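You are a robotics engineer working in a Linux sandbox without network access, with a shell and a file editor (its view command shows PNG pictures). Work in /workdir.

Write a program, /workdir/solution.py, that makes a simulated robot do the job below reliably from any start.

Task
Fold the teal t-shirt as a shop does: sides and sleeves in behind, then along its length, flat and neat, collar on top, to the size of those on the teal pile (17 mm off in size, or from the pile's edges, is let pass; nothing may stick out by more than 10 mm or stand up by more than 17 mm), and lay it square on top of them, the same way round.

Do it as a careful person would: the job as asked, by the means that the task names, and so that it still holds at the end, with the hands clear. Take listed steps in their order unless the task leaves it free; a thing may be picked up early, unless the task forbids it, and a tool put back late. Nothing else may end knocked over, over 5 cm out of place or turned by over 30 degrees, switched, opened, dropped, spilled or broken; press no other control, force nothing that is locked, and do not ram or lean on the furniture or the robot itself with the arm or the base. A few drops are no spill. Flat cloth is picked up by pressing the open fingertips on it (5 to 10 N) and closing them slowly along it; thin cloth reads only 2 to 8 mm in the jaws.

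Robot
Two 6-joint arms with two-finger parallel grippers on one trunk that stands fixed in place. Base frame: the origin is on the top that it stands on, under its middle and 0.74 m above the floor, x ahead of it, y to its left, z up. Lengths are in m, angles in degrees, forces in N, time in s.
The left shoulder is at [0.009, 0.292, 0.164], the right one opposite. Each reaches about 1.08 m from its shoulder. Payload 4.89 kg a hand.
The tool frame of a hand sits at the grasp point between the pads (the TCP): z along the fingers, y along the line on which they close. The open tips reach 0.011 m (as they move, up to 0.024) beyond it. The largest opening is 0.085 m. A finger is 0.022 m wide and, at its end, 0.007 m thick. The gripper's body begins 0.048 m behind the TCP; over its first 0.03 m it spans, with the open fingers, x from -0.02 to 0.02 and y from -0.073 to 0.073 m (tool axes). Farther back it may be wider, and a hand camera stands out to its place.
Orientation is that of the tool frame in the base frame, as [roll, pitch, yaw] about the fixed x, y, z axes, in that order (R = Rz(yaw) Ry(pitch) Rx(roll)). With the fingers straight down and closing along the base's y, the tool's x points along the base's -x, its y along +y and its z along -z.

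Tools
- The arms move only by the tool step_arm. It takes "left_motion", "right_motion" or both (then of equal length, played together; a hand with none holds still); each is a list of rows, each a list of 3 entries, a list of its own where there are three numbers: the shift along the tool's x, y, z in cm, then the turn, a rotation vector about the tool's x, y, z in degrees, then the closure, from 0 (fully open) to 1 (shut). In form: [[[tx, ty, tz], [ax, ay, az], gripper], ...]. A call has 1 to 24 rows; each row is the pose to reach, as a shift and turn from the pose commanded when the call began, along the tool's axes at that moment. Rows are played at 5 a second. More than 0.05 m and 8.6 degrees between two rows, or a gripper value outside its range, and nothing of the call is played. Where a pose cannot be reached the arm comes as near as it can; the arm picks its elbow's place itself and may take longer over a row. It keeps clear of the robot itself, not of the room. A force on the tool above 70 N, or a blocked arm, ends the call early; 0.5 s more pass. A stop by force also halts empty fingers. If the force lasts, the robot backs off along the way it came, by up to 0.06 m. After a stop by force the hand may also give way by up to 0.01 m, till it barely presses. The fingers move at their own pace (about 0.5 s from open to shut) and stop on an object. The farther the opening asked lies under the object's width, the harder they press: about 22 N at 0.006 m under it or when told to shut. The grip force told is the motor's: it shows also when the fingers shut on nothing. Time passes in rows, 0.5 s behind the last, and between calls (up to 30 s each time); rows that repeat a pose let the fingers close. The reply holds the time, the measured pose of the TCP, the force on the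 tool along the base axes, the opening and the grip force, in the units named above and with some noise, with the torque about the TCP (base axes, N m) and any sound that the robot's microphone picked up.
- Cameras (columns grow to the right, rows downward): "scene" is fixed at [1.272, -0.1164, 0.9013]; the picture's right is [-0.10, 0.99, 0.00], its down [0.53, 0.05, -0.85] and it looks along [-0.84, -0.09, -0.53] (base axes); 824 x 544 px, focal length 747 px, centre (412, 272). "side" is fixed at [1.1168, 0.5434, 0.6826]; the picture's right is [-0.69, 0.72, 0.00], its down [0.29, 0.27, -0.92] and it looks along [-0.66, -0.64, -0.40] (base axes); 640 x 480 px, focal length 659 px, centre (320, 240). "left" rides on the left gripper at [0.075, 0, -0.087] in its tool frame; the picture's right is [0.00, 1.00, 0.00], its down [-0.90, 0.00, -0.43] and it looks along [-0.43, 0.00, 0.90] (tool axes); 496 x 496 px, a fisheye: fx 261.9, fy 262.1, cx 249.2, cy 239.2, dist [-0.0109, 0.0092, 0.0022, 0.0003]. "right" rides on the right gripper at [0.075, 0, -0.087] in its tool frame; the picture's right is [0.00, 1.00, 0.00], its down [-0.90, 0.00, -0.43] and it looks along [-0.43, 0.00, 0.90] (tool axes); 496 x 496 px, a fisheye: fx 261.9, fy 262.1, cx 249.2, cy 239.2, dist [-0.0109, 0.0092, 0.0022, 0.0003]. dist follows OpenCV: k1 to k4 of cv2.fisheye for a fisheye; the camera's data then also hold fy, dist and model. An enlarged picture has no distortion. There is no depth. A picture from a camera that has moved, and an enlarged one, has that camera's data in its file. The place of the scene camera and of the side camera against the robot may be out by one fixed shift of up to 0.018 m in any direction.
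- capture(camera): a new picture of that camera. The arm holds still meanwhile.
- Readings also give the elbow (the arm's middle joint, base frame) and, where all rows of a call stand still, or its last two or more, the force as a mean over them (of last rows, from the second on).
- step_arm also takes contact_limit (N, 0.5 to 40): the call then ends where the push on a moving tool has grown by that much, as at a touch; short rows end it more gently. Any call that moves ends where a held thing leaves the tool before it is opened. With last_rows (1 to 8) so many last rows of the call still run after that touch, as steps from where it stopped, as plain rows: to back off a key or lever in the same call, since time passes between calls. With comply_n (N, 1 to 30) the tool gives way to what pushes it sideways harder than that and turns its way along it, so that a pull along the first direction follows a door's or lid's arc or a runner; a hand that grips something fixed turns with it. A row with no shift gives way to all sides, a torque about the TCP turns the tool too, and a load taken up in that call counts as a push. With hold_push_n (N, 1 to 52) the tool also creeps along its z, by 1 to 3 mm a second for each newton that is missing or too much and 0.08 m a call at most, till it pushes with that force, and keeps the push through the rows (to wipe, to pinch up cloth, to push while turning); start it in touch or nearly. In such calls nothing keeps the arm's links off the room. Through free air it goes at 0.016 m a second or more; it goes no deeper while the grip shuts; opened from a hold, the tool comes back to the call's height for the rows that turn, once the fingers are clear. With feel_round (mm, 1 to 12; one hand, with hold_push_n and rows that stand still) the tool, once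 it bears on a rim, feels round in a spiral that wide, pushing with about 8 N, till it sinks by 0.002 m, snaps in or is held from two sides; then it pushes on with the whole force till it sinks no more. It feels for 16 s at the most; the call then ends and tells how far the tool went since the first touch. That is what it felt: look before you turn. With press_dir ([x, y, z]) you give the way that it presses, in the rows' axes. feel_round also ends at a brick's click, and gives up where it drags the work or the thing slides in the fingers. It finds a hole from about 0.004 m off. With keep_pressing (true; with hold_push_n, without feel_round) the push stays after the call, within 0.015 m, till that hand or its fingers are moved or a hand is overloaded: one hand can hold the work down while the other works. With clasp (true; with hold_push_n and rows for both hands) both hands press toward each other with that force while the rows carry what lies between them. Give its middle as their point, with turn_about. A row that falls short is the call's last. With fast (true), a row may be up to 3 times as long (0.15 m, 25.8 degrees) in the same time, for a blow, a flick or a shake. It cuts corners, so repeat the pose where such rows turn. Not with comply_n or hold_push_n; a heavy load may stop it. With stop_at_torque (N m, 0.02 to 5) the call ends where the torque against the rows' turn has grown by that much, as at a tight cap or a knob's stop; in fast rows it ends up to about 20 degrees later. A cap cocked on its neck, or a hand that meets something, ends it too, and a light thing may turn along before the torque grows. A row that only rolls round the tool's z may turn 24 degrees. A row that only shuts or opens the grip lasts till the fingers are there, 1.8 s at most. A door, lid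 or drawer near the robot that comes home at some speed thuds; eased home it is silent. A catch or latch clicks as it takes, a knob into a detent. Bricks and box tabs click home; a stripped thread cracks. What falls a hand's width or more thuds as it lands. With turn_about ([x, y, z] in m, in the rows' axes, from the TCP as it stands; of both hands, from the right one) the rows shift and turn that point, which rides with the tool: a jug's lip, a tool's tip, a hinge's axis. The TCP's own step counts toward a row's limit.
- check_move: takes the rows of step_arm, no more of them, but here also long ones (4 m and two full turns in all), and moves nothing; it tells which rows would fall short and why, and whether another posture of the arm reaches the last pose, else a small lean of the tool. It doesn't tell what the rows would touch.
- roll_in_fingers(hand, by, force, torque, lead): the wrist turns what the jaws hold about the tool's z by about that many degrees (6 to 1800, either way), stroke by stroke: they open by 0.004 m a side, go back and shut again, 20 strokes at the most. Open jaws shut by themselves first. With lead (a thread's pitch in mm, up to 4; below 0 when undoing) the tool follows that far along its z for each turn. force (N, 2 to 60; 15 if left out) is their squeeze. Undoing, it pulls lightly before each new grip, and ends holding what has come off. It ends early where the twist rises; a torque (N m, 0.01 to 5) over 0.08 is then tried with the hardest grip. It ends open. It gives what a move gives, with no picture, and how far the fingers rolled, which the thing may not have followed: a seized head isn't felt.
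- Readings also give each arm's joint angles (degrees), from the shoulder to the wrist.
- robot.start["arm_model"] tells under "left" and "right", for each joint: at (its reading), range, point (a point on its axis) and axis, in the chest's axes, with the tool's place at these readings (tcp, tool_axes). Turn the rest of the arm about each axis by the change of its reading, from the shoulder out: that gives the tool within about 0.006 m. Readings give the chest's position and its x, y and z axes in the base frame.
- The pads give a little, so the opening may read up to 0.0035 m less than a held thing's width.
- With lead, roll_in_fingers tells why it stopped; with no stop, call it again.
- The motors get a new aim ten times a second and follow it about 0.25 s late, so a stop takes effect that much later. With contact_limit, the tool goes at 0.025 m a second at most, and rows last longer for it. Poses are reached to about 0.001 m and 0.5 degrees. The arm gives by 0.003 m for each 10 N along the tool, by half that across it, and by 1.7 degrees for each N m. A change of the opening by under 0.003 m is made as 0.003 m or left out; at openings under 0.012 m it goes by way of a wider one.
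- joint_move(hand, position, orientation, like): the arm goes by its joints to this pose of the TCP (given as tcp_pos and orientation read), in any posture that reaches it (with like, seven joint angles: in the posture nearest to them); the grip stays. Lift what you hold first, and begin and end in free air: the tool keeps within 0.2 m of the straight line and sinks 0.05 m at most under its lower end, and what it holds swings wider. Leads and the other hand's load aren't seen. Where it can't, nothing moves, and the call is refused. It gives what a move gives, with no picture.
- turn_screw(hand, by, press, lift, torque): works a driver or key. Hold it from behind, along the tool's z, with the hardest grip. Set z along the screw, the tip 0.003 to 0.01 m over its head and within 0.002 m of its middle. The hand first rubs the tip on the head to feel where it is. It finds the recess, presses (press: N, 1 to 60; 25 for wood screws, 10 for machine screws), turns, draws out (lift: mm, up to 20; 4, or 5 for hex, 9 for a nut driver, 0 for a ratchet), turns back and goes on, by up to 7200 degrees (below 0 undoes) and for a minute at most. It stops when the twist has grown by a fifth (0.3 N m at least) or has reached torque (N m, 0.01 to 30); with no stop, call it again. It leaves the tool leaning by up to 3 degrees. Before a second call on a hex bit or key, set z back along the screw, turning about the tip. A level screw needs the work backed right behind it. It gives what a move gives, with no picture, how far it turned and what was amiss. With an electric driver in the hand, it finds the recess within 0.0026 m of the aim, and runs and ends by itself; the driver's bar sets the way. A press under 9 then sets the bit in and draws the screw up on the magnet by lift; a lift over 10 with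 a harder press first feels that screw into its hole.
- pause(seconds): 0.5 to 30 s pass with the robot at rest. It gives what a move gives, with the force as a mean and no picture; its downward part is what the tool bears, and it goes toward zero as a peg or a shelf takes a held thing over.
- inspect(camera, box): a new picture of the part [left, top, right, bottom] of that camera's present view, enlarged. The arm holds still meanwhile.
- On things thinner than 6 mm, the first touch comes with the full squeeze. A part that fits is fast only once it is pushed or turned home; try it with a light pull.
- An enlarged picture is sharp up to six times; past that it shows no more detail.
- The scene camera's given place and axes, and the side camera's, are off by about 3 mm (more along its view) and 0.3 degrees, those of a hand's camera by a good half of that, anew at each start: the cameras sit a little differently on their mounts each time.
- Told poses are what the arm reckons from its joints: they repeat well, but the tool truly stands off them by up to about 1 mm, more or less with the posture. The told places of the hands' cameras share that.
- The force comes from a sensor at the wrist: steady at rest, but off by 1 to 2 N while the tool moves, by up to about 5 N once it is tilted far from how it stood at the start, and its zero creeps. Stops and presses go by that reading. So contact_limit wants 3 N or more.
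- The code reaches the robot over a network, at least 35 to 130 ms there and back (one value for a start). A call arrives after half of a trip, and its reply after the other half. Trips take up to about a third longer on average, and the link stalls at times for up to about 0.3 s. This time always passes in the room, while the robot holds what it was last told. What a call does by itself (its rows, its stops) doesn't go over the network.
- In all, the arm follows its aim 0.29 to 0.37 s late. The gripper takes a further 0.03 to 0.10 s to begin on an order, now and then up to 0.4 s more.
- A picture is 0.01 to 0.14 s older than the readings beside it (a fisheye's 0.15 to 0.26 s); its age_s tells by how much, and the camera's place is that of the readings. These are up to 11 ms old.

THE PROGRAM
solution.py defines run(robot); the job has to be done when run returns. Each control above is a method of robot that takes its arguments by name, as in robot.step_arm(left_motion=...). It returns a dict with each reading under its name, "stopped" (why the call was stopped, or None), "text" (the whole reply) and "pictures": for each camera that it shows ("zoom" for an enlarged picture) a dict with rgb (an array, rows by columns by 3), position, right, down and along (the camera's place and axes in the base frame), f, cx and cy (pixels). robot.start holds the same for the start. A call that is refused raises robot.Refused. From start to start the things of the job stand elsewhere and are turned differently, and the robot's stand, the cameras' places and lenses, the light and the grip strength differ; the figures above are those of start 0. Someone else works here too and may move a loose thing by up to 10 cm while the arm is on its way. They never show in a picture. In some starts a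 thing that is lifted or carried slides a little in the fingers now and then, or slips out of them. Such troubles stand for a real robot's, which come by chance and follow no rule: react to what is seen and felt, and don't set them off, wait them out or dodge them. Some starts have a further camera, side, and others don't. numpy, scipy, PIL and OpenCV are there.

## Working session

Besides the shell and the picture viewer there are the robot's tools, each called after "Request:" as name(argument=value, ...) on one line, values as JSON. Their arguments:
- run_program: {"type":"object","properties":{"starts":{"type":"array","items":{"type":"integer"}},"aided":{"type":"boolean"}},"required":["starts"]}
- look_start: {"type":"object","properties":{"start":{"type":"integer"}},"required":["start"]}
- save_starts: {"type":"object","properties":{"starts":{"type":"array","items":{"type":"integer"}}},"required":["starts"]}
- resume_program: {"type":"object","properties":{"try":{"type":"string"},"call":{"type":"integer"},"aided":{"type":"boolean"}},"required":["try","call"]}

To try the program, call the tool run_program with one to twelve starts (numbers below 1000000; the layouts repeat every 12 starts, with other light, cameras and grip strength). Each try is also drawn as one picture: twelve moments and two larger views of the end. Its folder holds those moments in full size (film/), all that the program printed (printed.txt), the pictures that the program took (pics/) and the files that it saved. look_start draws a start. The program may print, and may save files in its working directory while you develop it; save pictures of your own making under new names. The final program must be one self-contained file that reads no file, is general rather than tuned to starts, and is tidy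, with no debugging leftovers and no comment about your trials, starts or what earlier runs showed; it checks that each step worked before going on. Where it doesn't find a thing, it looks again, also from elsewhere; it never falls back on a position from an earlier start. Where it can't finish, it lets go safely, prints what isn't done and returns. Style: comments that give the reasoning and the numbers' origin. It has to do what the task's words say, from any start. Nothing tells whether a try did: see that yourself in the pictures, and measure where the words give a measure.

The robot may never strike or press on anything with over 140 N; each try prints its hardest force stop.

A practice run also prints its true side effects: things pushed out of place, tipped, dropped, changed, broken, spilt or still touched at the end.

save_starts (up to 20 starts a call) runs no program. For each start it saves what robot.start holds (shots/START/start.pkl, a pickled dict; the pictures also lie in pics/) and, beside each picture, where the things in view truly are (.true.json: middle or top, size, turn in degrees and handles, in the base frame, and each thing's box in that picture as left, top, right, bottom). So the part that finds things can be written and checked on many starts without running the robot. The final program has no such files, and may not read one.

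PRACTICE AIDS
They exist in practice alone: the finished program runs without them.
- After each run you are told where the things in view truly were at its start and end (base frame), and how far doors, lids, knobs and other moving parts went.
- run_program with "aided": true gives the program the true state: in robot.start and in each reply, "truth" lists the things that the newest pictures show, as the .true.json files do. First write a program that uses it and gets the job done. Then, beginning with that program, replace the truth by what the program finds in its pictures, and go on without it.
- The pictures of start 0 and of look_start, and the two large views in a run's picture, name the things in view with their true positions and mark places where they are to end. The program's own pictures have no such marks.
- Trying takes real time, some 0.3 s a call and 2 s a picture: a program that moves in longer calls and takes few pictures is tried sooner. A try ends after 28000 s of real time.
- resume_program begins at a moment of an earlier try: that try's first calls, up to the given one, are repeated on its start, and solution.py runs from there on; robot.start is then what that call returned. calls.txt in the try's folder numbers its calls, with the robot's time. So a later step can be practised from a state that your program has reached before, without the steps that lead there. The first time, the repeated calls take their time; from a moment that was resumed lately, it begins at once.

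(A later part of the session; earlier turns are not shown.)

```bash
cd /workdir && sed -n 1,420p src/job.py
```

```text
# ---------------------------------------------------------------- the job

PILE_TOP = 0.042     # two shirts of 0.021 m
WIDTH = 0.182        # of the strip; the last fold and the patting add about 0.005 m
GRIP = 0.068         # the hands hold the strip's ends this far from its middle line
SHOULDERS = 0.115    # the spread shirt's shoulders lie at this x, as near the mast as the hands can work
TOLERANCE = 0.017    # in size, from the pile's edges and in height
HIGHEST = PILE_TOP + 0.021 + TOLERANCE
STATION = 0.36       # the last fold is made along this x: 0.05 m inside the nearest front edge, clear of the bases
STRIP = symmetric(np.array([0.5j * WIDTH, 0.387 + 0.5j * WIDTH, 0.403 + 0.057j, NECK, 0.404 + 0.03j, 0.40 + 0.005j]))


def own(hand, corner):
    """That corner of the pattern on this hand's side, with the collar towards the robot."""
    return corner if hand == 'right' else np.conj(corner)


def bite(place, inward, depth=0.022, like=0.0):
    """A grip on an edge: one finger `depth` in on the cloth, the other 0.008 m off it on the top.

    Deeper bites gather a bunch that stays in the cloth.
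    """
    return place + depth * inward, inward, depth + 0.008, like


def sliding_tracks(hand, motions, height, opening):
    """The ways (poses, rods) in which a hand can take both fingertips through (place, angle), best first."""
    found = []
    for tilt, yaw in product((0, -12, 12, -24, 24, -34, 34, -44, 44), (-20, -45, 0, -70, 20, 45, -110)):
        yaw, dip = SIDE[hand] * yaw - motions[-1][1] / 2, 0.011 * abs(np.sin(np.radians(tilt)))
        track = np.array([pose(place, height + dip, yaw + angle, tilt * heading(yaw + angle), opening)
                          for place, angle in motions])
        rods, broken = arm_rods(hand, np.r_[track, track + pose(0j, 0.07)])
        if broken.max() < 1e-6:
            found.append((track, rods))
    return found


def parked(hand, work=0j):
    """Out of the way of the other hand, which works at that place."""
    return pose(0.42 + 1j * SIDE[hand] * max(0.5, SIDE[hand] * work.imag + 0.35), 0.3, opening=0.04)


class Job:
    def __init__(self, robot):
        self.arms = Arms(robot)
        self.pile = None            # its middle and the direction of its collar
        self.front = 0.56           # the top's front edge, or as much of a deeper top as is used
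        self.shirt_at = None        # where to look for the shirt first
        self.home = None            # where the pile belongs, while it is slid away from there
        self.covered = False        # whether any of the shirt was laid on the pile
        self.print_on_pile = None   # once the shirt lies there folded: its print in the pile's frame
        self.chance = np.random.default_rng(0)      # so that a grip that failed is not tried over and over

    # ------------------------------------------------------------ looking

    def look(self, centre, half, z=0.003, holder=None, height=0.38):
        """A view of the top around `centre` from straight above; the other arm goes out of the way."""
        arms = self.arms
        if holder:
            hand = OTHER[holder]
        else:       # near the middle the hand that is farther in looks, so that the arms do not cross
            hand = min(HANDS, key=lambda h: arms.place(h).real - 1.5 * SIDE[h] * centre.imag)
        # The camera sits 0.075 m on the robot's side of the fingers.
        above = pose(np.clip(centre.real, 0.2, 0.42) + 0.08 + 1j * centre.imag, height, opening=0.04)
        rise = {h: arms.moved(h, up=max(0, 0.14 - arms.height(h))) for h in HANDS}
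        ways = {hand: [rise[hand], above]}
        if not holder and abs(arms.place(OTHER[hand]) - parked(OTHER[hand])[:2] @ [1, 1j]) > 0.02:
            middle = (rise[OTHER[hand]] + parked(OTHER[hand])) / 2
            ways = {hand: [rise[hand], rise[hand] + pose(0j, 0.05), above],
                    OTHER[hand]: [rise[OTHER[hand]], middle, parked(OTHER[hand])]}
        arms.move(ways)
        wide = arms.picture(hand)
        u, v, _ = project(wide, centre + np.array([half, -half, np.conj(half), -np.conj(half)]), z)
        last = wide['rgb'].shape[0] - 1
        box = [int(np.clip(edge, 0, last)) for edge in (u.min(), v.min(), u.max(), v.max())]
        self.pictures = [wide, arms.picture(hand, box)]
        return View(self.pictures, z, centre, half + 0.06 + 0.1j)

    def survey(self):
        """Look over the whole top from both hands; returns their wide pictures."""
        arms = self.arms
        arms.move({hand: [arms.moved(hand, up=max(0, 0.2 - arms.height(hand))),
                          pose(0.4 + 0.34j * SIDE[hand], 0.38, opening=0.04)] for hand in HANDS})
        return [arms.picture(hand) for hand in HANDS]

    def pile_box(self, margin=0.0):
        middle, turn = self.pile
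        return middle + turn * (PILE_BOX + margin * (np.sign(PILE_BOX.real) + 1j * np.sign(PILE_BOX.imag)))

    def pile_search(self):
        """Look where the pile should be, then around: someone may have moved it by 0.1 m, or a slide
        may have ended on the way home. Yields the place each time there are new pictures of it.
        """
        middle = self.pile[0]
        on_the_way = np.linspace(middle, self.home[0], 4)[1:] if self.home else []
        for place in (middle, middle + 0.08, middle - 0.1j, middle + 0.1j, *on_the_way):
            self.look(place, 0.16 + 0.16j, PILE_TOP, height=0.3)
            yield place

    def look_at_pile(self):
        """Measure the pile closely, by the print of whichever shirt is on top."""
        if self.print_on_pile:
            self.check_packet(TOLERANCE - 0.001)
        elif not any(self.update_pile(self.pictures, place) for place in self.pile_search()):
            raise Trouble('the pile is not to be seen')
        log_pile(self)  #D

    def update_pile(self, pictures, near):
        """Take the pile's place from these pictures; returns whether they show it."""
        seen = find_piles(View(pictures, PILE_TOP - 0.003, near, 0.24 + 0.24j))
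        seen = [pile for pile in seen if abs(pile[0] - near) < 0.14]
        if seen:
            self.pile = min(seen, key=lambda pile: abs(pile[0] - near))
        return bool(seen)

    def get_bearings(self):
        """Find the pile, the top's front edge and the shirt."""
        pictures = self.survey()
        for place in (None, 0.3 + 0j, 0.3 + 0.62j, 0.3 - 0.62j):
            if place is not None:
                self.look(place, 0.25 + 0.25j)
                pictures.append(self.pictures[0])
            piles = [pile for picture in pictures
                     for pile in find_piles(View([picture], PILE_TOP - 0.003, 0.35 + 0j, 0.35 + 0.9j, 0.002))]
            if piles:
                break
        else:
            raise Trouble('no pile was found')
        self.pile = piles[0]
        views = [View([picture], 0.0, 0.35 + 0j, 0.35 + 0.9j, 0.002) for picture in pictures]
        self.front = min([0.56] + [edge for edge in (front_edge(view, 0) for view in views) if edge])
        self.locate_shirt(views)
        log('bearings', self.pile, self.front, self.shirt_at, self.work_y())  #D

    def shirt_outlines(self, view):
        """The outlines of cloth in the view, without the pile (its lower shirt stands out a little)."""
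        pile = view.inside(view.covered_by(self.pile_box(0.015), PILE_TOP))
        return view.outlines(view.cloth() & ~pile, 0.008)

    def locate_shirt(self, views):
        lines = [line for view in views for line in self.shirt_outlines(view)]
        if not lines:
            self.covered = True         # only the pile was left out of the search
            raise Trouble('the shirt is not to be seen')
        self.shirt_at = max(lines, key=area).mean()

    def look_at_shirt(self, z=0.003, half=0.25 + 0.27j, holder=None, height=0.38):
        """The view and the outline of the shirt, which is searched for if it has gone."""
        for again in (False, True, True):
            if again:
                self.locate_shirt([View([picture], 0.0, 0.35 + 0j, 0.35 + 0.9j, 0.002) for picture in self.survey()])
            view = self.look(self.shirt_at, half, z, holder, height)
            if not self.home:
                self.update_pile(self.pictures[:1], self.pile[0])
            lines = self.shirt_outlines(view)
            if lines:
                line = min(lines, key=lambda line: abs(line.mean() - self.shirt_at))
                log_view(self, view, line)  #D
                if holder or abs(line.mean() - self.shirt_at) < 0.15:
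                    return view, Outline(line)
            elif holder:
                break
        raise Trouble('the shirt is not where it should be')

    def work_y(self):
        """The y nearest the middle at which the spread shirt clears the pile by a finger's room."""
        hem = SHOULDERS + 0.41
        room = np.r_[hem - SHIRT[::8], hem + SLEEVE.imag * np.array([1j, -1j])]
        box = self.pile_box()
        return next((y for y in np.arange(0, 0.2, 0.01) * -np.sign(self.pile[0].imag)
                     if distance_to(box, room + 1j * y).min() > 0.045), -0.2 * np.sign(self.pile[0].imag))

    # ------------------------------------------------------------ spreading the shirt

    def take_loose_corner(self, outline):
        """Pinch a corner that sticks out of the heap, clear of the pile; returns the hand."""
        centre = outline.points.mean()
        corners = outline.corners() + [(place, way(centre - place), 180) for place in outline.points[::25]]
        corners = [corner for corner in corners if corner[0].real < self.front - 0.015
                   and distance_to(self.pile_box(), corner[0])[0] > 0.07 and abs(corner[0]) > 0.1]
        corners.sort(key=lambda corner: corner[2] / 2000 - abs(corner[0] - centre) + self.chance.uniform(0, 0.01)
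                     + max(0, 0.2 - abs(corner[0].real + 1j * abs(corner[0].imag) - BASE)))
        for place, inward, _ in corners:
            for hand in ('right', 'left'):
                grip = bite(place, inward)
                if SIDE[hand] * place.imag > -0.14 and len(grips(hand, *grip)[0]):
                    self.arms.move({OTHER[hand]: parked(OTHER[hand], place)})
                    self.arms.pinch({hand: grip}, hover=0.13)
                    return hand
        raise Trouble('no corner of the shirt can be reached')

    def lay_tail(self, holder):
        """Hang the shirt from one hand and lay its tail down in a line towards that hand's side."""
        arms, hand, side = self.arms, OTHER[holder], SIDE[holder]
        tail = 0.36 + 1j * (self.work_y() - 0.16 * side)
        # No two corners are more than 0.5 m apart, so at 0.56 m the shirt hangs free. Going down
        # as fast as along lays it out without dragging.
        hung = pose(tail, 0.56)
        arms.move({holder: [arms.moved(holder, up=max(0, 0.3 - arms.height(holder))), hung, hung, hung],
                   hand: [parked(hand), pose(tail + 0.06 - 0.36j * side, 0.3, opening=0.04)]})
        arms.move({holder: [pose(tail + 0.02j * side, 0.5), pose(tail + 0.1j * side, 0.44),
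                            pose(tail + 0.38j * side, 0.18, lean=-20j * side)]}, step=[0.03, 0.04, 0.047])
        self.shirt_at = tail - 0.03 + 0.05j * side

    def take_far_end(self, holder):
        """With the other hand, pinch what hangs lowest from this one: a sleeve's tip or a hem corner."""
        arms, hand = self.arms, OTHER[holder]
        self.lay_tail(holder)
        _, outline = self.look_at_shirt(half=0.17 + 0.2j, holder=holder, height=0.3)
        line = outline.points
        i = np.argmax(np.abs(line - arms.place(holder)))
        inward = way(way(line[(i + 14) % len(line)] - line[i]) + way(line[i - 14] - line[i])
                     + 0.3 * way(line.mean() - line[i]))
        arms.pinch({hand: bite(line[i], inward)})

    def pair(self, x, z, span, lean=0.0):
        """Poses for both hands side by side over the work place."""
        return {hand: pose(x + 1j * (self.y + SIDE[hand] * span / 2), z, lean=complex(lean)) for hand in HANDS}

    def follow(self, *pairs, **options):
        self.arms.move({hand: [pair[hand] for pair in pairs] for hand in HANDS}, **options)

    def hang_taut(self):
        """Lift the shirt with both hands and spread them till it is just taut; returns their span."""
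        arms, self.y = self.arms, self.work_y()
        span = min(0.44, norm(arms.pose['left'][:3] - arms.pose['right'][:3]))
        self.follow({hand: arms.moved(hand, up=0.05) for hand in HANDS}, *[self.pair(0.36, 0.4, span)] * 4)

        def pull():
            return (arms.force('right') - arms.force('left'))[1]
        slack = pull()
        while span < 0.55:
            span += 0.02
            self.follow(*[self.pair(0.36, 0.4, span)] * 3)
            log('span', span, pull() - slack)  #D
            if pull() - slack > 2:      # the two readings part by about 4 N for 0.015 m of stretch
                log('taut', span, pull() - slack)  #D
                return span - (pull() - slack) / 270 - 0.004
        raise Trouble('a hand has lost the shirt')

    def take_far_corners(self, outline):
        """Get hold of two corners that are as far apart as the shirt allows; returns their span."""
        hand = self.take_loose_corner(outline)
        for _ in range(3):
            self.take_far_end(hand)
            span = self.hang_taut()
            if span > 0.43:
                return span
            self.arms.move({hand: [self.arms.moved(hand, by * 1j * SIDE[hand], opening=0.04) for by in (0, 0.1)]})
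            hand = OTHER[hand]
        raise Trouble('the shirt is tangled')

    def lay_outwards(self, span):
        """Lay the shirt down with the hands going away from the robot; they keep hold."""
        end = self.front - 0.035
        start = max(0.22, end - 0.31)
        self.follow(*[self.pair(start, 0.37, span)] * 4)
        self.follow(self.pair(start + 0.02, 0.29, span, -10), self.pair(end, 0.012, span, -20), step=[0.03, 0.04])
        self.shirt_at = end - 0.17 + 1j * self.y

    def lay_by_sleeves(self):
        """Lay the shirt, held by both sleeves, on its face with the collar towards the robot.

        The shoulders hang down from between the hands and would end under the shirt. So the body is
        first drawn straight till they all but touch the top; then the hands go back 0.07 m as they
        come down. That lays the shoulders out in front of a pleat, which is then drawn out.
        """
        span = self.hang_taut() - 0.02
        self.follow(*[self.pair(0.595, 0.39, span)] * 4)
        self.follow(*[self.pair(x, z, span, lean) for x, z, lean in (
            (0.57, 0.325, -10), (0.335, 0.165, -25), (0.365, 0.125, -25), (0.405, 0.011, -25))], step=[0.025, 0.035, 0.025, 0.03])
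        self.arms.let_go({hand: 1j * SIDE[hand] for hand in HANDS})
        self.shirt_at = 0.4 + 1j * self.y
        self.draw_out(self.look_at_shirt()[1].points)

    def draw_out(self, line):
        """Pinch both shoulders and draw them towards the robot; the hem follows by about 0.04 m."""
        middle, spots = (line.imag.min() + line.imag.max()) / 2, {}
        for hand in HANDS:
            edge = line[np.abs(line.imag - middle - 0.08 * SIDE[hand]) < 0.004]
            if not len(edge):
                raise Trouble('the shirt did not spread')
            spots[hand] = bite(edge[np.argmin(edge.real)], 1 + 0j, 0.02, -90.0 * SIDE[hand])
        self.arms.pinch(spots)
        goals = {hand: SHOULDERS + 1j * (self.y + 0.08 * SIDE[hand]) - self.arms.place(hand) for hand in HANDS}
        self.arms.move({hand: [self.arms.moved(hand, part * by, up) for part, up in ((0.2, 0.02), (0.85, 0.02), (1, 0.008))]
                        for hand, by in goals.items()}, step=0.025)
        self.arms.let_go(dict.fromkeys(HANDS, -1), 0.018)
        self.shirt_at = SHOULDERS + 0.18 + 1j * self.y

    def take_sleeves(self, span, keeper, face_up=False):
        """From a hold on two far corners, get each sleeve's tip into its own hand.

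        Held by a sleeve and the opposite hem corner, the shirt lies down folded once, with the
        other sleeve flat on the robot's side. If its print is down, the held sleeve is in the
        right hand for the job. `keeper` is a hand known to hold a sleeve, or None. Returns the hand
        that took the flat sleeve.
        """
        arms = self.arms
        for _ in range(5):
            self.lay_outwards(span)
            held = {hand: arms.place(hand) for hand in HANDS}
            arms.let_go({hand: 1j * SIDE[hand] for hand in HANDS if hand != keeper})
            if keeper:
                arms.move({keeper: arms.moved(keeper, lean=-10 - 30j * SIDE[keeper])})
            view, outline = self.look_at_shirt(holder=keeper, height=0.34)

            def expected(left, right, corner):
                turn = way((held['right'] - held['left']) / (right - left))
                origin = (held['left'] + held['right'] - turn * (left + right)) / 2
                return Corner(outline, corner, origin, turn, 0.13, 0.19)

            def again(hand, inward):
                return bite(outline.outermost(held[hand], -inward, 0.06) or held[hand], inward)
            sleeves = {'left': expected(np.conj(SLEEVE), HEM, SLEEVE),
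                       'right': expected(np.conj(HEM), SLEEVE, np.conj(SLEEVE))}
            hems = {hand: expected(SLEEVE, np.conj(SLEEVE), np.conj(own(OTHER[hand], HEM))) for hand in HANDS}
            hand = keeper or max(HANDS, key=lambda h: max(sleeves[h].score, hems[h].score))
            free, sleeve, hem = OTHER[hand], sleeves[hand], hems[hand]
            face_up = face_up or view.shows_print(outline.points)
            log('diagonal', keeper, [c.score for c in (*sleeves.values(), *hems.values())], face_up)  #D
            if hem.score > max(0.7, sleeve.score + 0.1):        # held by both sleeves
                grips = {free: bite(hem.place, hem.inward)}
                arms.pinch(grips if keeper else {**grips, hand: again(hand, -1j * SIDE[hand])})
            elif sleeve.score > 0.65 and not face_up:
                grips = {free: bite(sleeve.place, sleeve.inward)}
                arms.pinch(grips if keeper else {**grips, hand: again(hand, heading(-110 * SIDE[hand]))})
                return free
            else:
                if keeper:
                    arms.let_go({keeper: 1j * SIDE[keeper]})
                if sleeve.score <= 0.65:
                    raise Trouble('no sleeve came to lie flat')
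                arms.move({free: [arms.moved(free, up=0.05), parked(free)]})       # print up: the sleeves must change hands
                arms.pinch({hand: bite(sleeve.place, sleeve.inward)})
                self.take_far_end(hand)
            keeper, span, face_up = hand, self.hang_taut(), False
        raise Trouble('the sleeves could not be told apart')

    def spread(self):
        """Get the shirt flat on its face, collar towards the robot; returns its origin, turn and outline.

        A sleeve first caught in the heap is often twisted in the jaws, and stays so when it is pinched
        again. So each further round keeps the sleeve that was last taken flat and lets the other fall.
        """
        arms, self.y, taken_flat = self.arms, self.work_y(), None
        for _ in range(5):
            view, outline = self.look_at_shirt()
            origin, turn, fit = fit_shirt(outline)
            tips, hems, necks = ({hand: Corner(outline, own(hand, corner), origin, turn, 0.06) for hand in HANDS}
                                 for corner in (SLEEVE, HEM, NECK))
            laid, face_up = fit > 0.5 and abs(degrees(-turn)) < 35, view.shows_print(outline.points)
            log('lie', fit, degrees(-turn), laid, face_up, [[c.score for c in d.values()] for d in (tips, hems, necks)], area(outline.points) / area(SHIRT))  #D
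            if laid and not face_up and all(corner.score > 0.7 for pair in (tips, hems, necks) for corner in pair.values()):
                origin, collar = (np.mean([corner.place for corner in pair.values()]) for pair in (hems, necks))
                log('length', abs(collar - origin), origin)  #D
                if abs(collar - origin) > 0.405:        # no pleat is left
                    return origin, way(collar - origin), outline
            keepers = [hand for hand in HANDS if tips[hand].score > 0.7 and hems[OTHER[hand]].score > 0.5]
            if laid and keepers:
                keeper = taken_flat if taken_flat in keepers else keepers[0]
                arms.pinch({hand: bite(corner.place, corner.inward)
                            for hand, corner in ((keeper, tips[keeper]), (OTHER[keeper], hems[OTHER[keeper]]))})
                taken_flat = self.take_sleeves(self.hang_taut(), keeper, face_up)
            else:
                taken_flat = self.take_sleeves(self.take_far_corners(outline), None)
            self.lay_by_sleeves()
        raise Trouble('the shirt did not come to lie flat')

    # ------------------------------------------------------------ folding

    def roll_over(self, goals, levels):
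        """Draw the held edges to their goals low over the shirt, and let go at height `level`.

        Kept low, the flap stays taut and the fold rolls along; from a high arc it falls in pleats.
        """
        arms = self.arms
        shift = {hand: goal - arms.place(hand) for hand, goal in goals.items()}
        arms.move({hand: [arms.moved(hand, part * by, up) for part, up in (
            (min(0.2, 0.03 / abs(by)), 0.03), (0.75, 0.028 + levels[hand]), (1, levels[hand]))]
            for hand, by in shift.items()}, step=0.028)
        arms.let_go({hand: way(by) for hand, by in shift.items()})

    def fold_sides(self, origin, turn, outline):
        """Fold each side in with its sleeve; returns the origin and turn of the strip.

        After each fold the frame is fitted to the folds made so far, so that the second comes
        parallel to the first and the strip's width away from it.
        """
        done = np.abs(STRIP.imag) < 0.07
        for hand, farther, level in zip(HANDS, (0.004, 0.018), (0.012, 0.018)):
            outward = turn * own(hand, 1j)
            tip, hem = (Corner(outline, own(hand, corner), origin, turn, 0.06) for corner in (SLEEVE, HEM))
            log('side', tip.score, hem.score)  #D
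            if tip.score < 0.55 or hem.score < 0.55:
                raise Trouble('a side of the shirt does not lie flat')
            spots = {hand: bite(tip.place, -outward, 0.018),        # the hem's grip: a finger's half width up
                     OTHER[hand]: bite(hem.place + 0.013 * turn, -outward, 0.018)}
            self.arms.pinch(spots, hover=0.06)
            # To the mirror image in the fold line, and a little farther: the cloth held came from
            # farther out, and the second flap drags the narrower shirt along.
            self.roll_over({h: spot[0] - outward * (2 * ((spot[0] - origin) / outward).real - WIDTH + farther)
                            for h, spot in spots.items()}, {hand: level, OTHER[hand]: 0.008})
            self.shirt_at = origin + 0.21 * turn
            _, outline = self.look_at_shirt()
            log_edges('side', outline, origin, turn)  #D
            done |= own(hand, STRIP).imag > 0
            origin, turn, off = outline.fit(STRIP[done], tangents(STRIP)[done], origin, turn, (0.04, 0.03, 0.02, 0.012, 0.012))
            log_edges('refit', outline, origin, turn)  #D
        local = (outline.points - origin) / turn
        log('strip', agreement(off), off.max(), np.ptp(local.real), np.ptp(local.imag))  #D
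        inject('sides')  #D
        if not 0.175 < np.ptp(local.imag) < 0.2 or np.ptp(local.real) < 0.4:
            raise Trouble('the sides are not folded in neatly')
        return origin, turn

    # ------------------------------------------------------------ onto the pile

    def slide(self, tracks, force):
```

```bash
cd /workdir && sed -n 420,720p src/job.py
```

```text
    def slide(self, tracks, force):
        """Press the open fingertips down and take what lies under them along over the smooth top."""
        arms = self.arms
        arms.press({hand: track[0] for hand, track in tracks.items()}, force)
        arms.move({hand: track[1:] + pose(0j, arms.height(hand) - track[0][2]) for hand, track in tracks.items()},
                  step=0.03, exact=min(map(len, tracks.values())) - 1)
        arms.move({hand: arms.moved(hand, up=0.08) for hand in tracks})

    def swing_strip(self, origin, turn, side):
        """Turn the strip by both its ends till its hem points to that side; returns its origin and turn.

        It turns about a point near its hem, so that the collar clears the arm's base. It ends with
        its hem near the middle, where both hands can work one behind the other.
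        """
        collar = 'left' if side < 0 else 'right'
        pivot, angle, end = origin + 0.12 * turn, degrees(-1j * side / turn), STATION - 0.05j * side
        frames = [(pivot - 0.12 * turn * heading(a), a) for a in np.linspace(0, angle, 7)] + [(end, angle)]
        ways = [sliding_tracks(hand, [(at + along * turn * heading(a), a) for at, a in frames], 0.008, 0.04)
                for hand, along in ((collar, 0.385), (OTHER[collar], 0.04))]
        for (first, first_rods), (second, second_rods) in product(*ways):
            if overlap(first_rods, second_rods).max() < 1e-6:
                self.slide({collar: first, OTHER[collar]: second}, 3)
                return end, -1j * side
        raise Trouble('the arms have no room to turn the strip')

    def slide_pile(self, middle, turn):
        """Slide and turn the pile to there, looking after each go.

        It turns only from x = 0.35 m outwards, where its corners clear the arms' bases, and a
        twentieth less than the fingers do. Under less than 5 N its shirts shift on each other.
        """
        for _ in range(4):
            start, angle = self.pile[0], degrees(turn / self.pile[1])
            if abs(start - middle) < 0.01 and abs(angle) < 4:
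                return
            first, last = (complex(max(0.35, place.real), place.imag) if abs(start - middle) > 0.1 else place
                           for place in (start, middle))
            motions = [(start, 0), *((first + part * (last - first), part * angle * 1.05) for part in np.arange(7) / 6),
                       (middle, angle * 1.05)]
            for hand in sorted(HANDS, key=lambda hand: -SIDE[hand] * (start + middle).imag):
                tracks = sliding_tracks(hand, motions, PILE_TOP + (0.02 if self.covered else 0.006), WIDEST)
                if tracks:
                    break
            else:
                raise Trouble('the arms have no room to slide the pile')
            self.arms.move({OTHER[hand]: parked(OTHER[hand], middle)})
            self.slide({hand: tracks[0][0]}, 5.5)
            self.pile = (middle, turn)
            self.look_at_pile()
        raise Trouble('the pile does not slide as it should')

    def look_at_strip(self, origin, turn):
        """The strip's origin, turn and outline, fitted anew from about there."""
        self.shirt_at = origin + 0.21 * turn
        _, outline = self.look_at_shirt()
        origin, turn, off = outline.fit(STRIP, tangents(STRIP), outline.points.mean() - turn * STRIP.mean(), turn,
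                                        (0.06, 0.04, 0.03, 0.02, 0.012, 0.012))
        log_edges('strip', outline, origin, turn); log('fit', agreement(off), agreement(off / 2), off.max())  #D
        if agreement(off / 2) < 0.8:
            raise Trouble('the strip has come apart')
        return origin, turn, outline

    def across(self, direction):
        """For each hand the way to its side of the strip: the one on the pile's side works nearer the robot."""
        outward = 1j * direction * np.sign((1j * direction).real)
        return {hand: -outward * SIDE[hand] * np.sign(self.pile[1].imag) for hand in HANDS}

    def take_end(self, outline, origin, outward, depth, rake=0.0):
        """Pinch that end of the strip which points `outward` with both hands.

        Returns how far the grips lie from the pile's fold end, and by how much each is ahead of their
        mean. An end that lies askew has to be carried so, or the strip swings to one side.
        """
        local, spots = (outline.points - origin) / outward, {}
        for hand, across in self.across(outward).items():
            edge = local.real[np.abs(local.imag - GRIP * (across / outward).imag) < 0.004]
            if not len(edge):
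                raise Trouble('the strip has come apart')
            spots[hand] = (*bite(origin + edge.max() * outward + GRIP * across, -outward, depth,
                                 -180.0 * SIDE[hand] * (across.real > 0)), rake)   # the cameras point away from each other
        self.arms.pinch(spots, 0.004, least=0.0018)
        ahead = np.array([((self.arms.place(hand) - self.pile[0]) / self.pile[1]).real for hand in HANDS])
        return -ahead.mean() - PILE_HALF.real, ahead - ahead.mean()

    def over_pile(self, path, skew, **options):
        """Move both hands through (distance from the pile's fold end, height above the pile, lean back)."""
        middle, turn = self.pile
        self.arms.move({hand: [pose(middle + turn * (ahead + lead - PILE_HALF.real) + (GRIP + 0.002) * across,
                                    PILE_TOP + up, self.arms.pose[hand][3], -lean * turn) for ahead, up, lean in path]
                        for (hand, across), lead in zip(self.across(turn).items(), skew)}, **options)

    def lay_hem_on_pile(self, origin, turn, outline):
        """Lay the strip's hem half on the pile; lifted first, it does not drag the pile along."""
        if abs((origin - self.pile[0]) / self.pile[1] + PILE_HALF.real + 0.05) > 0.04:
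            raise Trouble('the shirt and the pile are out of line')
        _, skew = self.take_end(outline, origin, -turn, 0.023)
        inject('held')  #D
        self.covered = True
        self.over_pile([(-0.03, 0.04, 0), (0.02, 0.14, 0), (0.05, 0.175, 0)], skew, step=0.025)
        self.over_pile([(0.178, 0.008, 0)], skew, step=0.02)
        self.arms.let_go(dict.fromkeys(HANDS, self.pile[1]), 0.018, 0.018)

    def fold_collar_over(self):
        """Bring the collar half, which still lies on the top, over onto the hem half."""
        middle, turn = self.pile
        self.shirt_at = middle - 0.2 * turn
        _, outline = self.look_at_shirt()
        log_pile(self)  #D
        top, beyond = STRIP.real > 0.3, ((middle - outline.points) / turn).real.max()
        origin, along, off = outline.fit(STRIP[top], tangents(STRIP)[top], middle - turn * (beyond - NECK.real), -turn)
        log_edges('foot', outline, origin, along); log('beyond', beyond - PILE_HALF.real, agreement(off / 2), (origin + 0.3 * along - middle) / turn, degrees(-along / turn))  #D
        # What is left beyond the pile has to reach its far end, with 0.01 m for the bend.
        if (abs(beyond - 3 * PILE_HALF.real - 0.01) > 0.025 or agreement(off / 2) < 0.7
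                or abs(((origin + 0.3 * along - middle) / turn).imag) > 0.025):
            raise Trouble('the hem half does not lie right on the pile')
        inject('hem')  #D
        reach, skew = self.take_end(outline, origin, along, 0.029, 6)
        log('reach', reach, skew)  #D
        self.over_pile([(-reach - 0.003, 0.0, -10), (0.055 - reach, 0.045, -10)], skew, step=0.025)
        # Over in one swing: a low way scrapes the sleeves back, and on a slow high one they fall open.
        swing = ((-0.26, 0.74, 0), (0.44, 0.82, 15), (0.97, 0.36, 30), (1.05, 0.18, 30), (1.05, 0.18, 30))
        self.over_pile([(ahead * reach, up * reach, lean) for ahead, up, lean in swing], -skew, step=0.148, fast=True)
        self.over_pile([(reach + 0.014, 0.018, 30)], -skew, step=0.02)
        self.arms.let_go(dict.fromkeys(HANDS, turn), 0.018, 0.018)

    def look_at_packet(self):
        """The print's place and turn, and the outline, of the folded shirt on the pile."""
        for place in self.pile_search():
            prints = find_piles(View(self.pictures, PILE_TOP + 0.024, place, 0.24 + 0.24j), 0.6)
            view = View(self.pictures, PILE_TOP + 0.016, place, 0.24 + 0.24j)       # its edges bulge at half height
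            if view.outlines(view.cloth(), 0.01): log_view(self, view, view.outlines(view.cloth(), 0.01)[0]); log_placed(self, view)  #D
            if prints:
                return (*prints[0], view.outlines(view.cloth(), 0.01)[0])
        raise Trouble('the shirt does not lie face up on the pile')

    def check_packet(self, limit):
        """See that the shirt lies square on the pile; from then on its print tells where the pile is."""
        known, self.print_on_pile = self.print_on_pile, None
        place, along, line = self.look_at_packet()
        if known:
            self.pile = (place - along / known[1] * known[0], along / known[1])
        middle, turn = self.pile
        place, along, line = (place - middle) / turn, along / turn, xy((line - middle) / turn)
        over = np.array([line.max(0), -line.min(0)]) - xy(PILE_HALF)
        log('packet', place, degrees(along), 'over', over, 'larger', over.sum(0)); log_pile(self)  #D
        inject('recheck' if known else 'packet')  #D
        # This shirt's print lies 0.015 m nearer the collar than those of the pile.
        if max(*np.abs(over).ravel(), *np.abs(over.sum(0))) > limit or abs(place - 0.015) > 0.022 or abs(degrees(along)) > 10:
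            raise Trouble('the shirt does not lie square on the pile')
        self.print_on_pile = (place, along)

    def packet_height(self):
        """The top of the shirt on the pile, seen level from beyond its fold end at the height allowed."""
        middle, turn = self.pile
        hand = 'left' if turn.imag < 0 else 'right'
        # Leaning 45 degrees with the camera underneath, that is 0.025 m above the fingertips and 0.13 m behind them.
        level = pose(middle - 0.2 * turn, HIGHEST - 0.025, degrees(turn), 45 * turn, WIDEST)
        self.arms.move({OTHER[hand]: parked(OTHER[hand], middle)})
        self.arms.move({hand: [self.arms.moved(hand, up=max(0, 0.15 - self.arms.height(hand))),
                               level + pose(0j, 0.1), level]}, exact=1)
        wide = self.arms.picture(hand)
        u, v, _ = project(wide, middle + 0.15j * turn * np.array([1, -1]), np.array([-0.04, 0.15]))
        pictures = [wide, self.arms.picture(hand, [int(edge) for edge in (u.min(), v.min(), u.max(), v.max())])]
        self.arms.move({hand: level + pose(0j, 0.1)})
        # The view is laid on the upright plane through the pile's middle, with the real part upwards.
        frame = np.array([UP, [*xy(1j * turn), 0], [*xy(-turn), 0]])
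        view = View([{**picture, 'position': frame @ (picture['position'] - np.r_[xy(middle), 0]),
                      **{axis: frame @ picture[axis] for axis in ('right', 'down', 'along')}} for picture in pictures],
                    0.0, 0.03 + 0j, 0.1 + 0.15j, 0.0006)
        lines = view.outlines(view.pale_teal, 0.005)
        if not lines:
            raise Trouble('the pile is not to be seen')
        cv2.imwrite('h%02d.jpg' % _N[0], cv2.polylines(np.ascontiguousarray(view.rgb[:, :, ::-1]), [view.cells(lines[0])], True, (0, 255, 255), 1))  #D
        log('HEIGHT', lines[0].real.max(), [t['top_z'] for t in truth(self)])  #D
        return lines[0].real.max()

    def pat(self):
        """Pat the shirt flat with both open fingertips, down to 0.012 m above the pile: that takes about 3 N."""
        middle, turn = self.pile
        hand = 'left' if middle.imag > 0 else 'right'
        yaw = (degrees(turn) + 90 + 20 * SIDE[hand]) % 180 - 90 - 20 * SIDE[hand]
        taps = [pose(middle + turn * complex(x, y), PILE_TOP + up - drawn_back(WIDEST), yaw, opening=WIDEST)
                for x in (-0.085, -0.03, 0.025, 0.075) for y in (0.03, -0.03)
                for up in (0.055, 0.012, 0.012, 0.012, 0.055, 0.055)]       # repeated, as the arm cuts corners
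        self.arms.move({OTHER[hand]: parked(OTHER[hand])})
        self.arms.move({hand: [taps[0] + pose(0j, 0.03)] + taps + [taps[-1] + pose(0j, 0.05)]})

    def fold_onto_pile(self, origin, turn):
        """Fold the strip along its length onto the pile, which is slid up to its hem for that."""
        self.look_at_pile()
        origin, turn, _ = self.look_at_strip(*self.swing_strip(origin, turn, np.sign(self.pile[0].imag)))
        self.look_at_pile()
        if abs(origin.real - STATION) > 0.03 or abs(turn.real) > 0.12:      # else the pile would go too near the edge
            raise Trouble('the strip did not turn as it should')
        self.home = self.pile
        self.slide_pile(origin - turn * (PILE_HALF.real + 0.05), -turn)
        self.lay_hem_on_pile(*self.look_at_strip(origin, turn))
        self.fold_collar_over()
        for _ in range(2):
            self.pat()
            shots(self, (*xy(self.pile[0]), 0.05))  #D
            if self.packet_height() < HIGHEST - 0.002:      # what the cameras may be off by
                return self.check_packet(TOLERANCE - 0.003)
        raise Trouble('the shirt does not lie flat on the pile')

    def return_pile(self):
        if self.home:
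            self.slide_pile(*self.home)
            self.home = None

    # ------------------------------------------------------------ when a step has gone wrong

    def put_down(self):
        """Empty both hands; a shirt that hangs from one is lowered beside the pile first."""
        arms = self.arms
        holder = next((hand for hand in HANDS if arms.holds(hand) and arms.height(hand) > 0.04), None)
        arms.move({hand: [arms.moved(hand, opening=0.04), arms.moved(hand, up=max(0, 0.16 - arms.height(hand)), opening=0.04)]
                   for hand in HANDS if hand != holder})
        if holder:
            place = 0.33 - 1j * np.sign(self.pile[0].imag) * max(0, 0.35 - abs(self.pile[0].imag))
            arms.move({OTHER[holder]: parked(OTHER[holder], place)})
            arms.move({holder: [arms.moved(holder, up=max(0, 0.35 - arms.height(holder))), *[pose(place, 0.5)] * 3,
                                pose(place, 0.08), pose(place, 0.08, opening=0.04), pose(place, 0.2, opening=0.04)]})
            self.shirt_at = place

    def clear_pile(self):
        """Lift the shirt off the pile if it lies there, and put the pile back where it belongs."""
        for spot in (0.02, -0.04, 0.02 + 0.06j, 0.02 - 0.06j):
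            if not self.covered:
                self.look(self.pile[0], 0.16 + 0.16j, PILE_TOP, height=0.3)
                if self.update_pile(self.pictures, self.pile[0]):
                    break
            middle, turn = self.pile
            hand = 'left' if middle.imag > 0 else 'right'
            self.arms.move({OTHER[hand]: parked(OTHER[hand])})
            with suppress(Trouble):
                self.arms.pinch({hand: (middle + turn * spot, turn, 0.05, 0.0, 0.0, 40, PILE_TOP)}, 0.012, 0.09)
                self.arms.move({hand: self.arms.moved(hand, up=0.05)})
                self.covered = False
            self.put_down()
        self.covered = False
        self.look_at_pile()
        self.return_pile()

    def attempt(self, after_trouble):
        if after_trouble:
            self.put_down()
        if self.shirt_at is None:
            self.get_bearings()
        if not self.print_on_pile:
            if after_trouble:
                self.clear_pile()
            self.fold_onto_pile(*self.fold_sides(*self.spread()))
        elif after_trouble:
            self.look_at_pile()
        self.return_pile()

    def run(self):
        """Returns what went wrong last if the job is not done, else None."""
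        problem = None
        for _ in range(12):
            try:
                self.attempt(problem is not None)
                shots(self, (*xy(self.pile[0]), 0.05))  #D
                return None
            except Trouble as trouble:
                problem = trouble
                log('TROUBLE', trouble, self.arms.reply['clock'])  #D
                if self.covered: shots(self, (*xy(self.pile[0]), 0.05), 0.22)  #D
                if self.arms.reply['clock'] > V['until']: break  #D
                if self.arms.reply['clock'] > 2400:       # a whole attempt takes about 400 s
                    break
        with suppress(Trouble):
            self.put_down()
            if self.home and not self.print_on_pile:
                self.clear_pile()
        return problem


def run(robot):
    debug_start(robot)  #D
    job = Job(robot)
    problem = job.run()
    log('END', problem, job.arms.reply['clock'])  #D
    if problem:
        print(f'The shirt is not folded and laid on the pile: {problem}.')
```

```bash
cd /workdir && cat dev/build.sh dev/x.sh dev/var.py dev/debug.py; head -c 1500 dev/keys.py; cat dev/sum.py; cat dev/seq.py; cat dev/rep.py; cat dev/g.py; ls runs | tail -30
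```

```text
cd /workdir; cat src/arm.py src/see.py src/job.py dev/keys.py dev/debug.py dev/var.py $1 > solution.py
cd /workdir; cat dev/x0.py dev/g.py > dev/x1.py; sh dev/build.sh dev/x1.py; python3 -c "import solution"
def variants(robot):
    try: n=start_no(robot)
    except Exception: n=-1
    return dict(n=n,until=900,fail={24:'packet',25:'hem',26:'recheck',27:'sides',28:'packet',29:'hem',30:'packet',31:'recheck',32:'held',33:'packet'}.get(n))
def inject(name):
    if V.get('fail')==name: V['fail']=None; raise Trouble('INJECTED '+name)
import time, traceback
V={}; _N=[0,time.time()]
def _f(x):
    if isinstance(x,(complex,np.complexfloating)): return '%.3f%+.3fj'%(x.real,x.imag)
    if isinstance(x,(float,np.floating)): return '%.3f'%x if abs(x)<10 else '%.1f'%x
    if isinstance(x,(list,tuple,np.ndarray)): return '('+' '.join(map(_f,x))+')'
    return str(x)
def log(*a):
    with open('log.txt','a') as o: o.write(' '.join(map(_f,a))+'\n')
def log_step(s,aims,missed):
    R=s.reply; _N.append(0); del _N[3:]
    log('  step',len(next(iter(aims.values()))),'t',R['clock'],'real',round(time.time()-_N[1]),R['stopped'] or '','err',missed,*[(h[0],R[h+'_tcp_pos'],np.round(s.force(h),1).tolist().__repr__(),'%.4f'%s.width(h)) for h in aims],'top',[t['top_z'] for t in R.get('truth') or [] if t['name']=='teal t-shirt'])
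    if missed>0.01 or R['stopped']: log('TEXT',[l[:200] for l in R['text'].split('\n') if 'short' in l])
def truth(job,name='teal t-shirt'):
    return [t for t in (getattr(job.arms,'seen',None) or []) if t['name']==name]
def log_view(job,view,line):
    im=np.ascontiguousarray(view.rgb[:,:,::-1]); _N[0]+=1
    cv2.polylines(im,[view.cells(line)],True,(0,255,255),1)
    for t in truth(job):
        log('TRUTH view',_N[0],'t',job.arms.reply['clock'],t['own_corners'],t['neck'],'top',t['top_z'],'open',t['lies_open'],'rect',[abs(complex(*t['corners'][k][:2])-complex(*t['corners'][k+1][:2])) for k in(0,1)])
        for k,p in enumerate(t['own_corners']+[t['neck']]): cv2.putText(im,str(k),tuple(map(int,view.cells(np.array([complex(*p[:2])]))[0]+[-5,5])),0,0.5,(0,0,255),2)
    if not truth(job): log('view',_N[0],'t',job.arms.reply['clock'])
    cv2.imwrite('v%02d.jpg'%_N[0],im,[cv2.IMWRITE_JPEG_QUALITY,92])
def log_pile(job):
    log('pile',job.pile[0],degrees(job.pile[1]),[(t['centre'],t['yaw']+90) for t in truth(job,'folded teal t-shirt')])
def log_edges(name,outline,o,r):
    L=(outline.points-o)/r; out=[]
    for s in np.arange(0.02,L.real.max()-0.03,0.04):
        k=np.abs(L.real-s)<0.004
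        if k.any(): out.append('%d/%d'%(L.imag[k].min()*1e3,L.imag[k].max()*1e3))
    ends=['%d/%d'%(L.real[k].min()*1e3,L.real[k].max()*1e3) for t in(-0.08,-0.05,0,0.05,0.08) for k in[np.abs(L.imag-t)<0.004] if k.any()]
    log('EDGES',name,o,degrees(r),'sides',*out,'ends',*ends)
def shots(job,c,r=0.17):
    for cam,pic in _CAMS.items():
        u,v,_=project(pic,np.array([complex(c[0],c[1])]),c[2]); u,v=u.item(),v.item(); k=r*pic['f']/norm(np.array(c)-pic['position']); H,W=pic['rgb'].shape[:2]
        box=[int(max(0,u-k)),int(max(0,v-k*0.8)),int(min(W-1,u+k)),int(min(H-1,v+k*0.8))]
        if box[2]-box[0]>40 and box[3]-box[1]>40:
            p=job.arms.picture(cam,box); _N[0]+=1; cv2.imwrite('s%02d.jpg'%_N[0],p['rgb'][:,:,::-1])
    for t in truth(job): log('TRUTH shot',_N[0],'top',t['top_z'])
_CAMS={}
def debug_start(robot):
    for c in('scene','side'):
        if c in robot.start.get('pictures',{}): _CAMS[c]=robot.start['pictures'][c]
    V.update(variants(robot)); log('V',V)
_run=run
def run(robot):
    try: _run(robot)
    except Exception: log(traceback.format_exc())
def log_placed(job,view):
    T=sorted(truth(job,'folded teal t-shirt'),key=lambda t:-t['centre'][2]); m,r=(complex(*T[0]['centre'][:2]),heading(T[0]['yaw']+90)) if T else job.pile
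    log_edges('placed',Outline(view.outlines(view.cloth(),0.01)[0]),m-r*PILE_HALF.real,r)
    for t in truth(job): log('FINAL top',t['top_z'],'corners',[(complex(*c[:2])-m)/r for c in t['corners']],'own',[(complex(*c[:2])-m)/r for c in t['own_corners']],'pile moved',(m-job.pile[0])/r)
def final(j):
    view=j.look(j.pile[0],0.16+0.16j,PILE_TOP+0.012,height=0.3)
    log_view(j,view,view.outlines(view.cloth(),0.01)[0]); log_placed(j,view)
    shots(j,(*xy(j.pile[0]),0.05))
KEYS={(0.56, 0.08, 0.34, 0.58, -0.46, 0.35): 0, (0.47, 0.08, 0.35, 0.56, -0.37, 0.29): 1, (0.46, 0.1, 0.36, 0.54, -0.32, 0.32): 2, (0.38, -0.06, 0.33, 0.38, -0.48, 0.37): 3, (0.53, 0.59, 0.3, 0.39, 0.04, 0.35): 4, (0.47, -0.09, 0.27, 0.42, -0.53, 0.27): 5, (0.52, 0.22, 0.35, 0.52, -0.2, 0.33): 6, (0.4, 0.55, 0.3, 0.47, 0.05, 0.3): 7, (0.55, 0.13, 0.32, 0.47, -0.38, 0.33): 8, (0.56, 0.26, 0.3, 0.51, -0.24, 0.26): 9, (0.55, 0.28, 0.35, 0.52, -0.21, 0.27): 10, (0.6, 0.16, 0.28, 0.53, -0.32, 0.28): 11, (0.64, 0.1, 0.27, 0.58, -0.43, 0.36): 12, (0.54, 0.14, 0.32, 0.68, -0.44, 0.28): 13, (0.56, 0.07, 0.31, 0.52, -0.39, 0.35): 14, (0.56, -0.05, 0.32, 0.4, -0.51, 0.3): 15, (0.42, 0.5, 0.28, 0.47, 0.0, 0.26): 16, (0.47, -0.09, 0.32, 0.37, -0.48, 0.28): 17, (0.5, 0.25, 0.35, 0.6, -0.3, 0.33): 18, (0.42, 0.44, 0.36, 0.47, 0.01, 0.27): 19, (0.54, 0.16, 0.27, 0.64, -0.46, 0.32): 20, (0.49, 0.26, 0.3, 0.53, -0.19, 0.32): 21, (0.53, 0.17, 0.36, 0.52, -0.21, 0.37): 22, (0.55, 0.11, 0.29, 0.54, -0.33, 0.35): 23, (0.54, 0.15, 0.26, 0.65, -0.48, 0.27): 24, (0.55, 0.12, 0.26, 0.52, -0.33, 0.28): 25, (0.55, 0.09, 0.31, 0.61, -0.49, 0.32): 26, (0.38, -0.05, 0.34, 0.42, -0.53, 0.27): 27, (0.48, 0.53, 0.34, 0.39, 0.03, 0.34): 28, (0.39, -0.01, 0.37, 0.41, -0.6, 0.33): 29, (0.52, 0.21, 0.34, 0.61, -0.24, 0.34): 30, (0.44, 0.59,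 0.33, 0.38, 0.07, 0.28): 31, (0.6, 0.13, 0.26, 0.52, -0.37, 0.28): 32, (0.53, 0.19, 0.36, 0.54, -0.16, 0.36): 33, (0.65, 0.29, 0.3, 0.63, -0.35, 0.28): 34, (0.64, 0.09, 0.29, import sys,glob,re
tag=sys.argv[1]
for d in sorted(glob.glob(f'runs/{tag}_start*'),key=lambda d:int(d.split('start')[1].split('_')[0])):
    L=open(d+'/log.txt').read().split('\n'); print('==',d.split('start')[1]); out=[]; prev=None; top=''; ctx=''
    for i,l in enumerate(L):
        w=l.split()
        if not w: continue
        m=re.search(r'top \(?([\d.]+)',l)
        if m: top=m.group(1)[2:]
        if w[0]=='lie': out.append('lie%s[%s]'%(w[1][1:4],' '.join(x[1:4] if x[0]=='0' else '1' for x in re.findall(r'\d\.\d{3}',l.split('((')[1])[:6])) if w[3]=='True' else 'heap')
        elif w[0]=='length': out.append('L'+w[1])
        elif l.startswith('EDGES side'): out.append('top'+top)
        elif w[0]=='strip': out.append('W'+w[4]+'\n  ')
        elif w[0]=='beyond': out.append(' '.join(w[:2]+w[3:])); ctx='b'
        elif w[0]=='pinched' and ctx=='b': out.append('/'.join(re.findall(r'\] ([\d.]+)\)',L[i-1])))
        elif w[0]=='reach': out.append(l); ctx='r'; k=0
        elif w[0]=='step' and ctx=='r':
            k+=1
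            if k==4: out.append('flip'+top); ctx=''
        elif w[0]=='HEIGHT': out.append(l+'\n  '); ctx='h'
        elif l.startswith('EDGES placed') and ctx=='h': out.append(' '.join(w[4:])+'\n  '); ctx=''
        elif w[0]=='packet': out.append(l+' top'+top+'\n  ')
        elif w[0] in('TROUBLE','END','Traceback','STRAIN'): out.append('**'+l[:90]+';')
    print('  ',*out)
import sys,re
d=sys.argv[1]
for l in open(d+'/log.txt'):
    w=l.split()
    if l.startswith('TRUTH view'): print('\nv'+w[2],end=' ')
    elif l.startswith('view'): print('\nv'+w[1],end=' ')
    elif w[0]=='taut': print('taut',w[1],end=' ')
    elif w[0]=='diagonal': print('diag',*w[1:],end=' ')
    elif w[0]=='lie': print('lie',w[1],w[3],end=' ')
    elif w[0]=='pinched': print('p',*re.findall(r'([lr])[a-z]+ (0\.\d+)',l),end=' ')
    elif w[0]=='TROUBLE': print(l.strip()[:70],end=' ')
class Ed:
    def __init__(s,f): s.f='/workdir/src/'+f; s.s=open(s.f).read()
    def rep(s,a,b):
        assert s.s.count(a)==1,(a,s.s.count(a)); s.s=s.s.replace(a,b); s.save()
    def cut(s,a,z,b):
        assert s.s.count(a)==1,(a,s.s.count(a)); i=s.s.index(a); j=s.s.index(z,i+1); s.s=s.s[:i]+b+s.s[j:]; s.save()
    def save(s): open(s.f,'w').write(s.s)
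def go(robot):
    j=setup(robot,(0.372-0.34j,heading(172))); j.home=None; a=j.arms
    j.shirt_at=0.3+0.04j; view,outline=j.look_at_shirt(); origin,turn=0.516+0.038j,heading(-177.4)
    shots(j,(0.22,0.2,0.01),0.13)
    hand='left'; outward=turn*own(hand,1j)
    tip, hem = (Corner(outline, own(hand, corner), origin, turn, 0.06) for corner in (SLEEVE, HEM))
    spots = {hand: bite(tip.place, -outward, 0.018), OTHER[hand]: bite(hem.place + 0.013 * turn, -outward, 0.018)}
    a.pinch(spots,hover=0.06)
    goals={h: spot[0] - outward * (2 * ((spot[0] - origin) / outward).real - WIDTH + 0.004) for h, spot in spots.items()}
    shift = {h: goal - a.place(h) for h, goal in goals.items()}
    W={h:[a.moved(h, part * by, up) for part, up in ((min(0.2, 0.03 / abs(by)), 0.03), (0.75, 0.0356), (1, 0.008))] for h, by in shift.items()}
    a.move({h:w[:2] for h,w in W.items()},step=0.028); shots(j,(0.22,0.08,0.01),0.13)
    a.move({h:w[2:] for h,w in W.items()},step=0.028); shots(j,(0.22,0.03,0.01),0.13)
    a.let_go({h: way(by) for h, by in shift.items()}, 0.03)
    a.move({'right':parked('right')}); shots(j,(0.22,0.03,0.01),0.13)
    j.look_at_shirt()
032_start5
032_start6
032_start7
032_start8
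032_start9
033_start8
034_start12
034_start13
034_start14
034_start15
034_start16
034_start17
034_start18
034_start19
034_start20
034_start21
034_start22
034_start23
035_start24
035_start25
035_start26
035_start27
035_start28
035_start29
035_start30
035_start31
035_start32
035_start33
035_start34
035_start35
```

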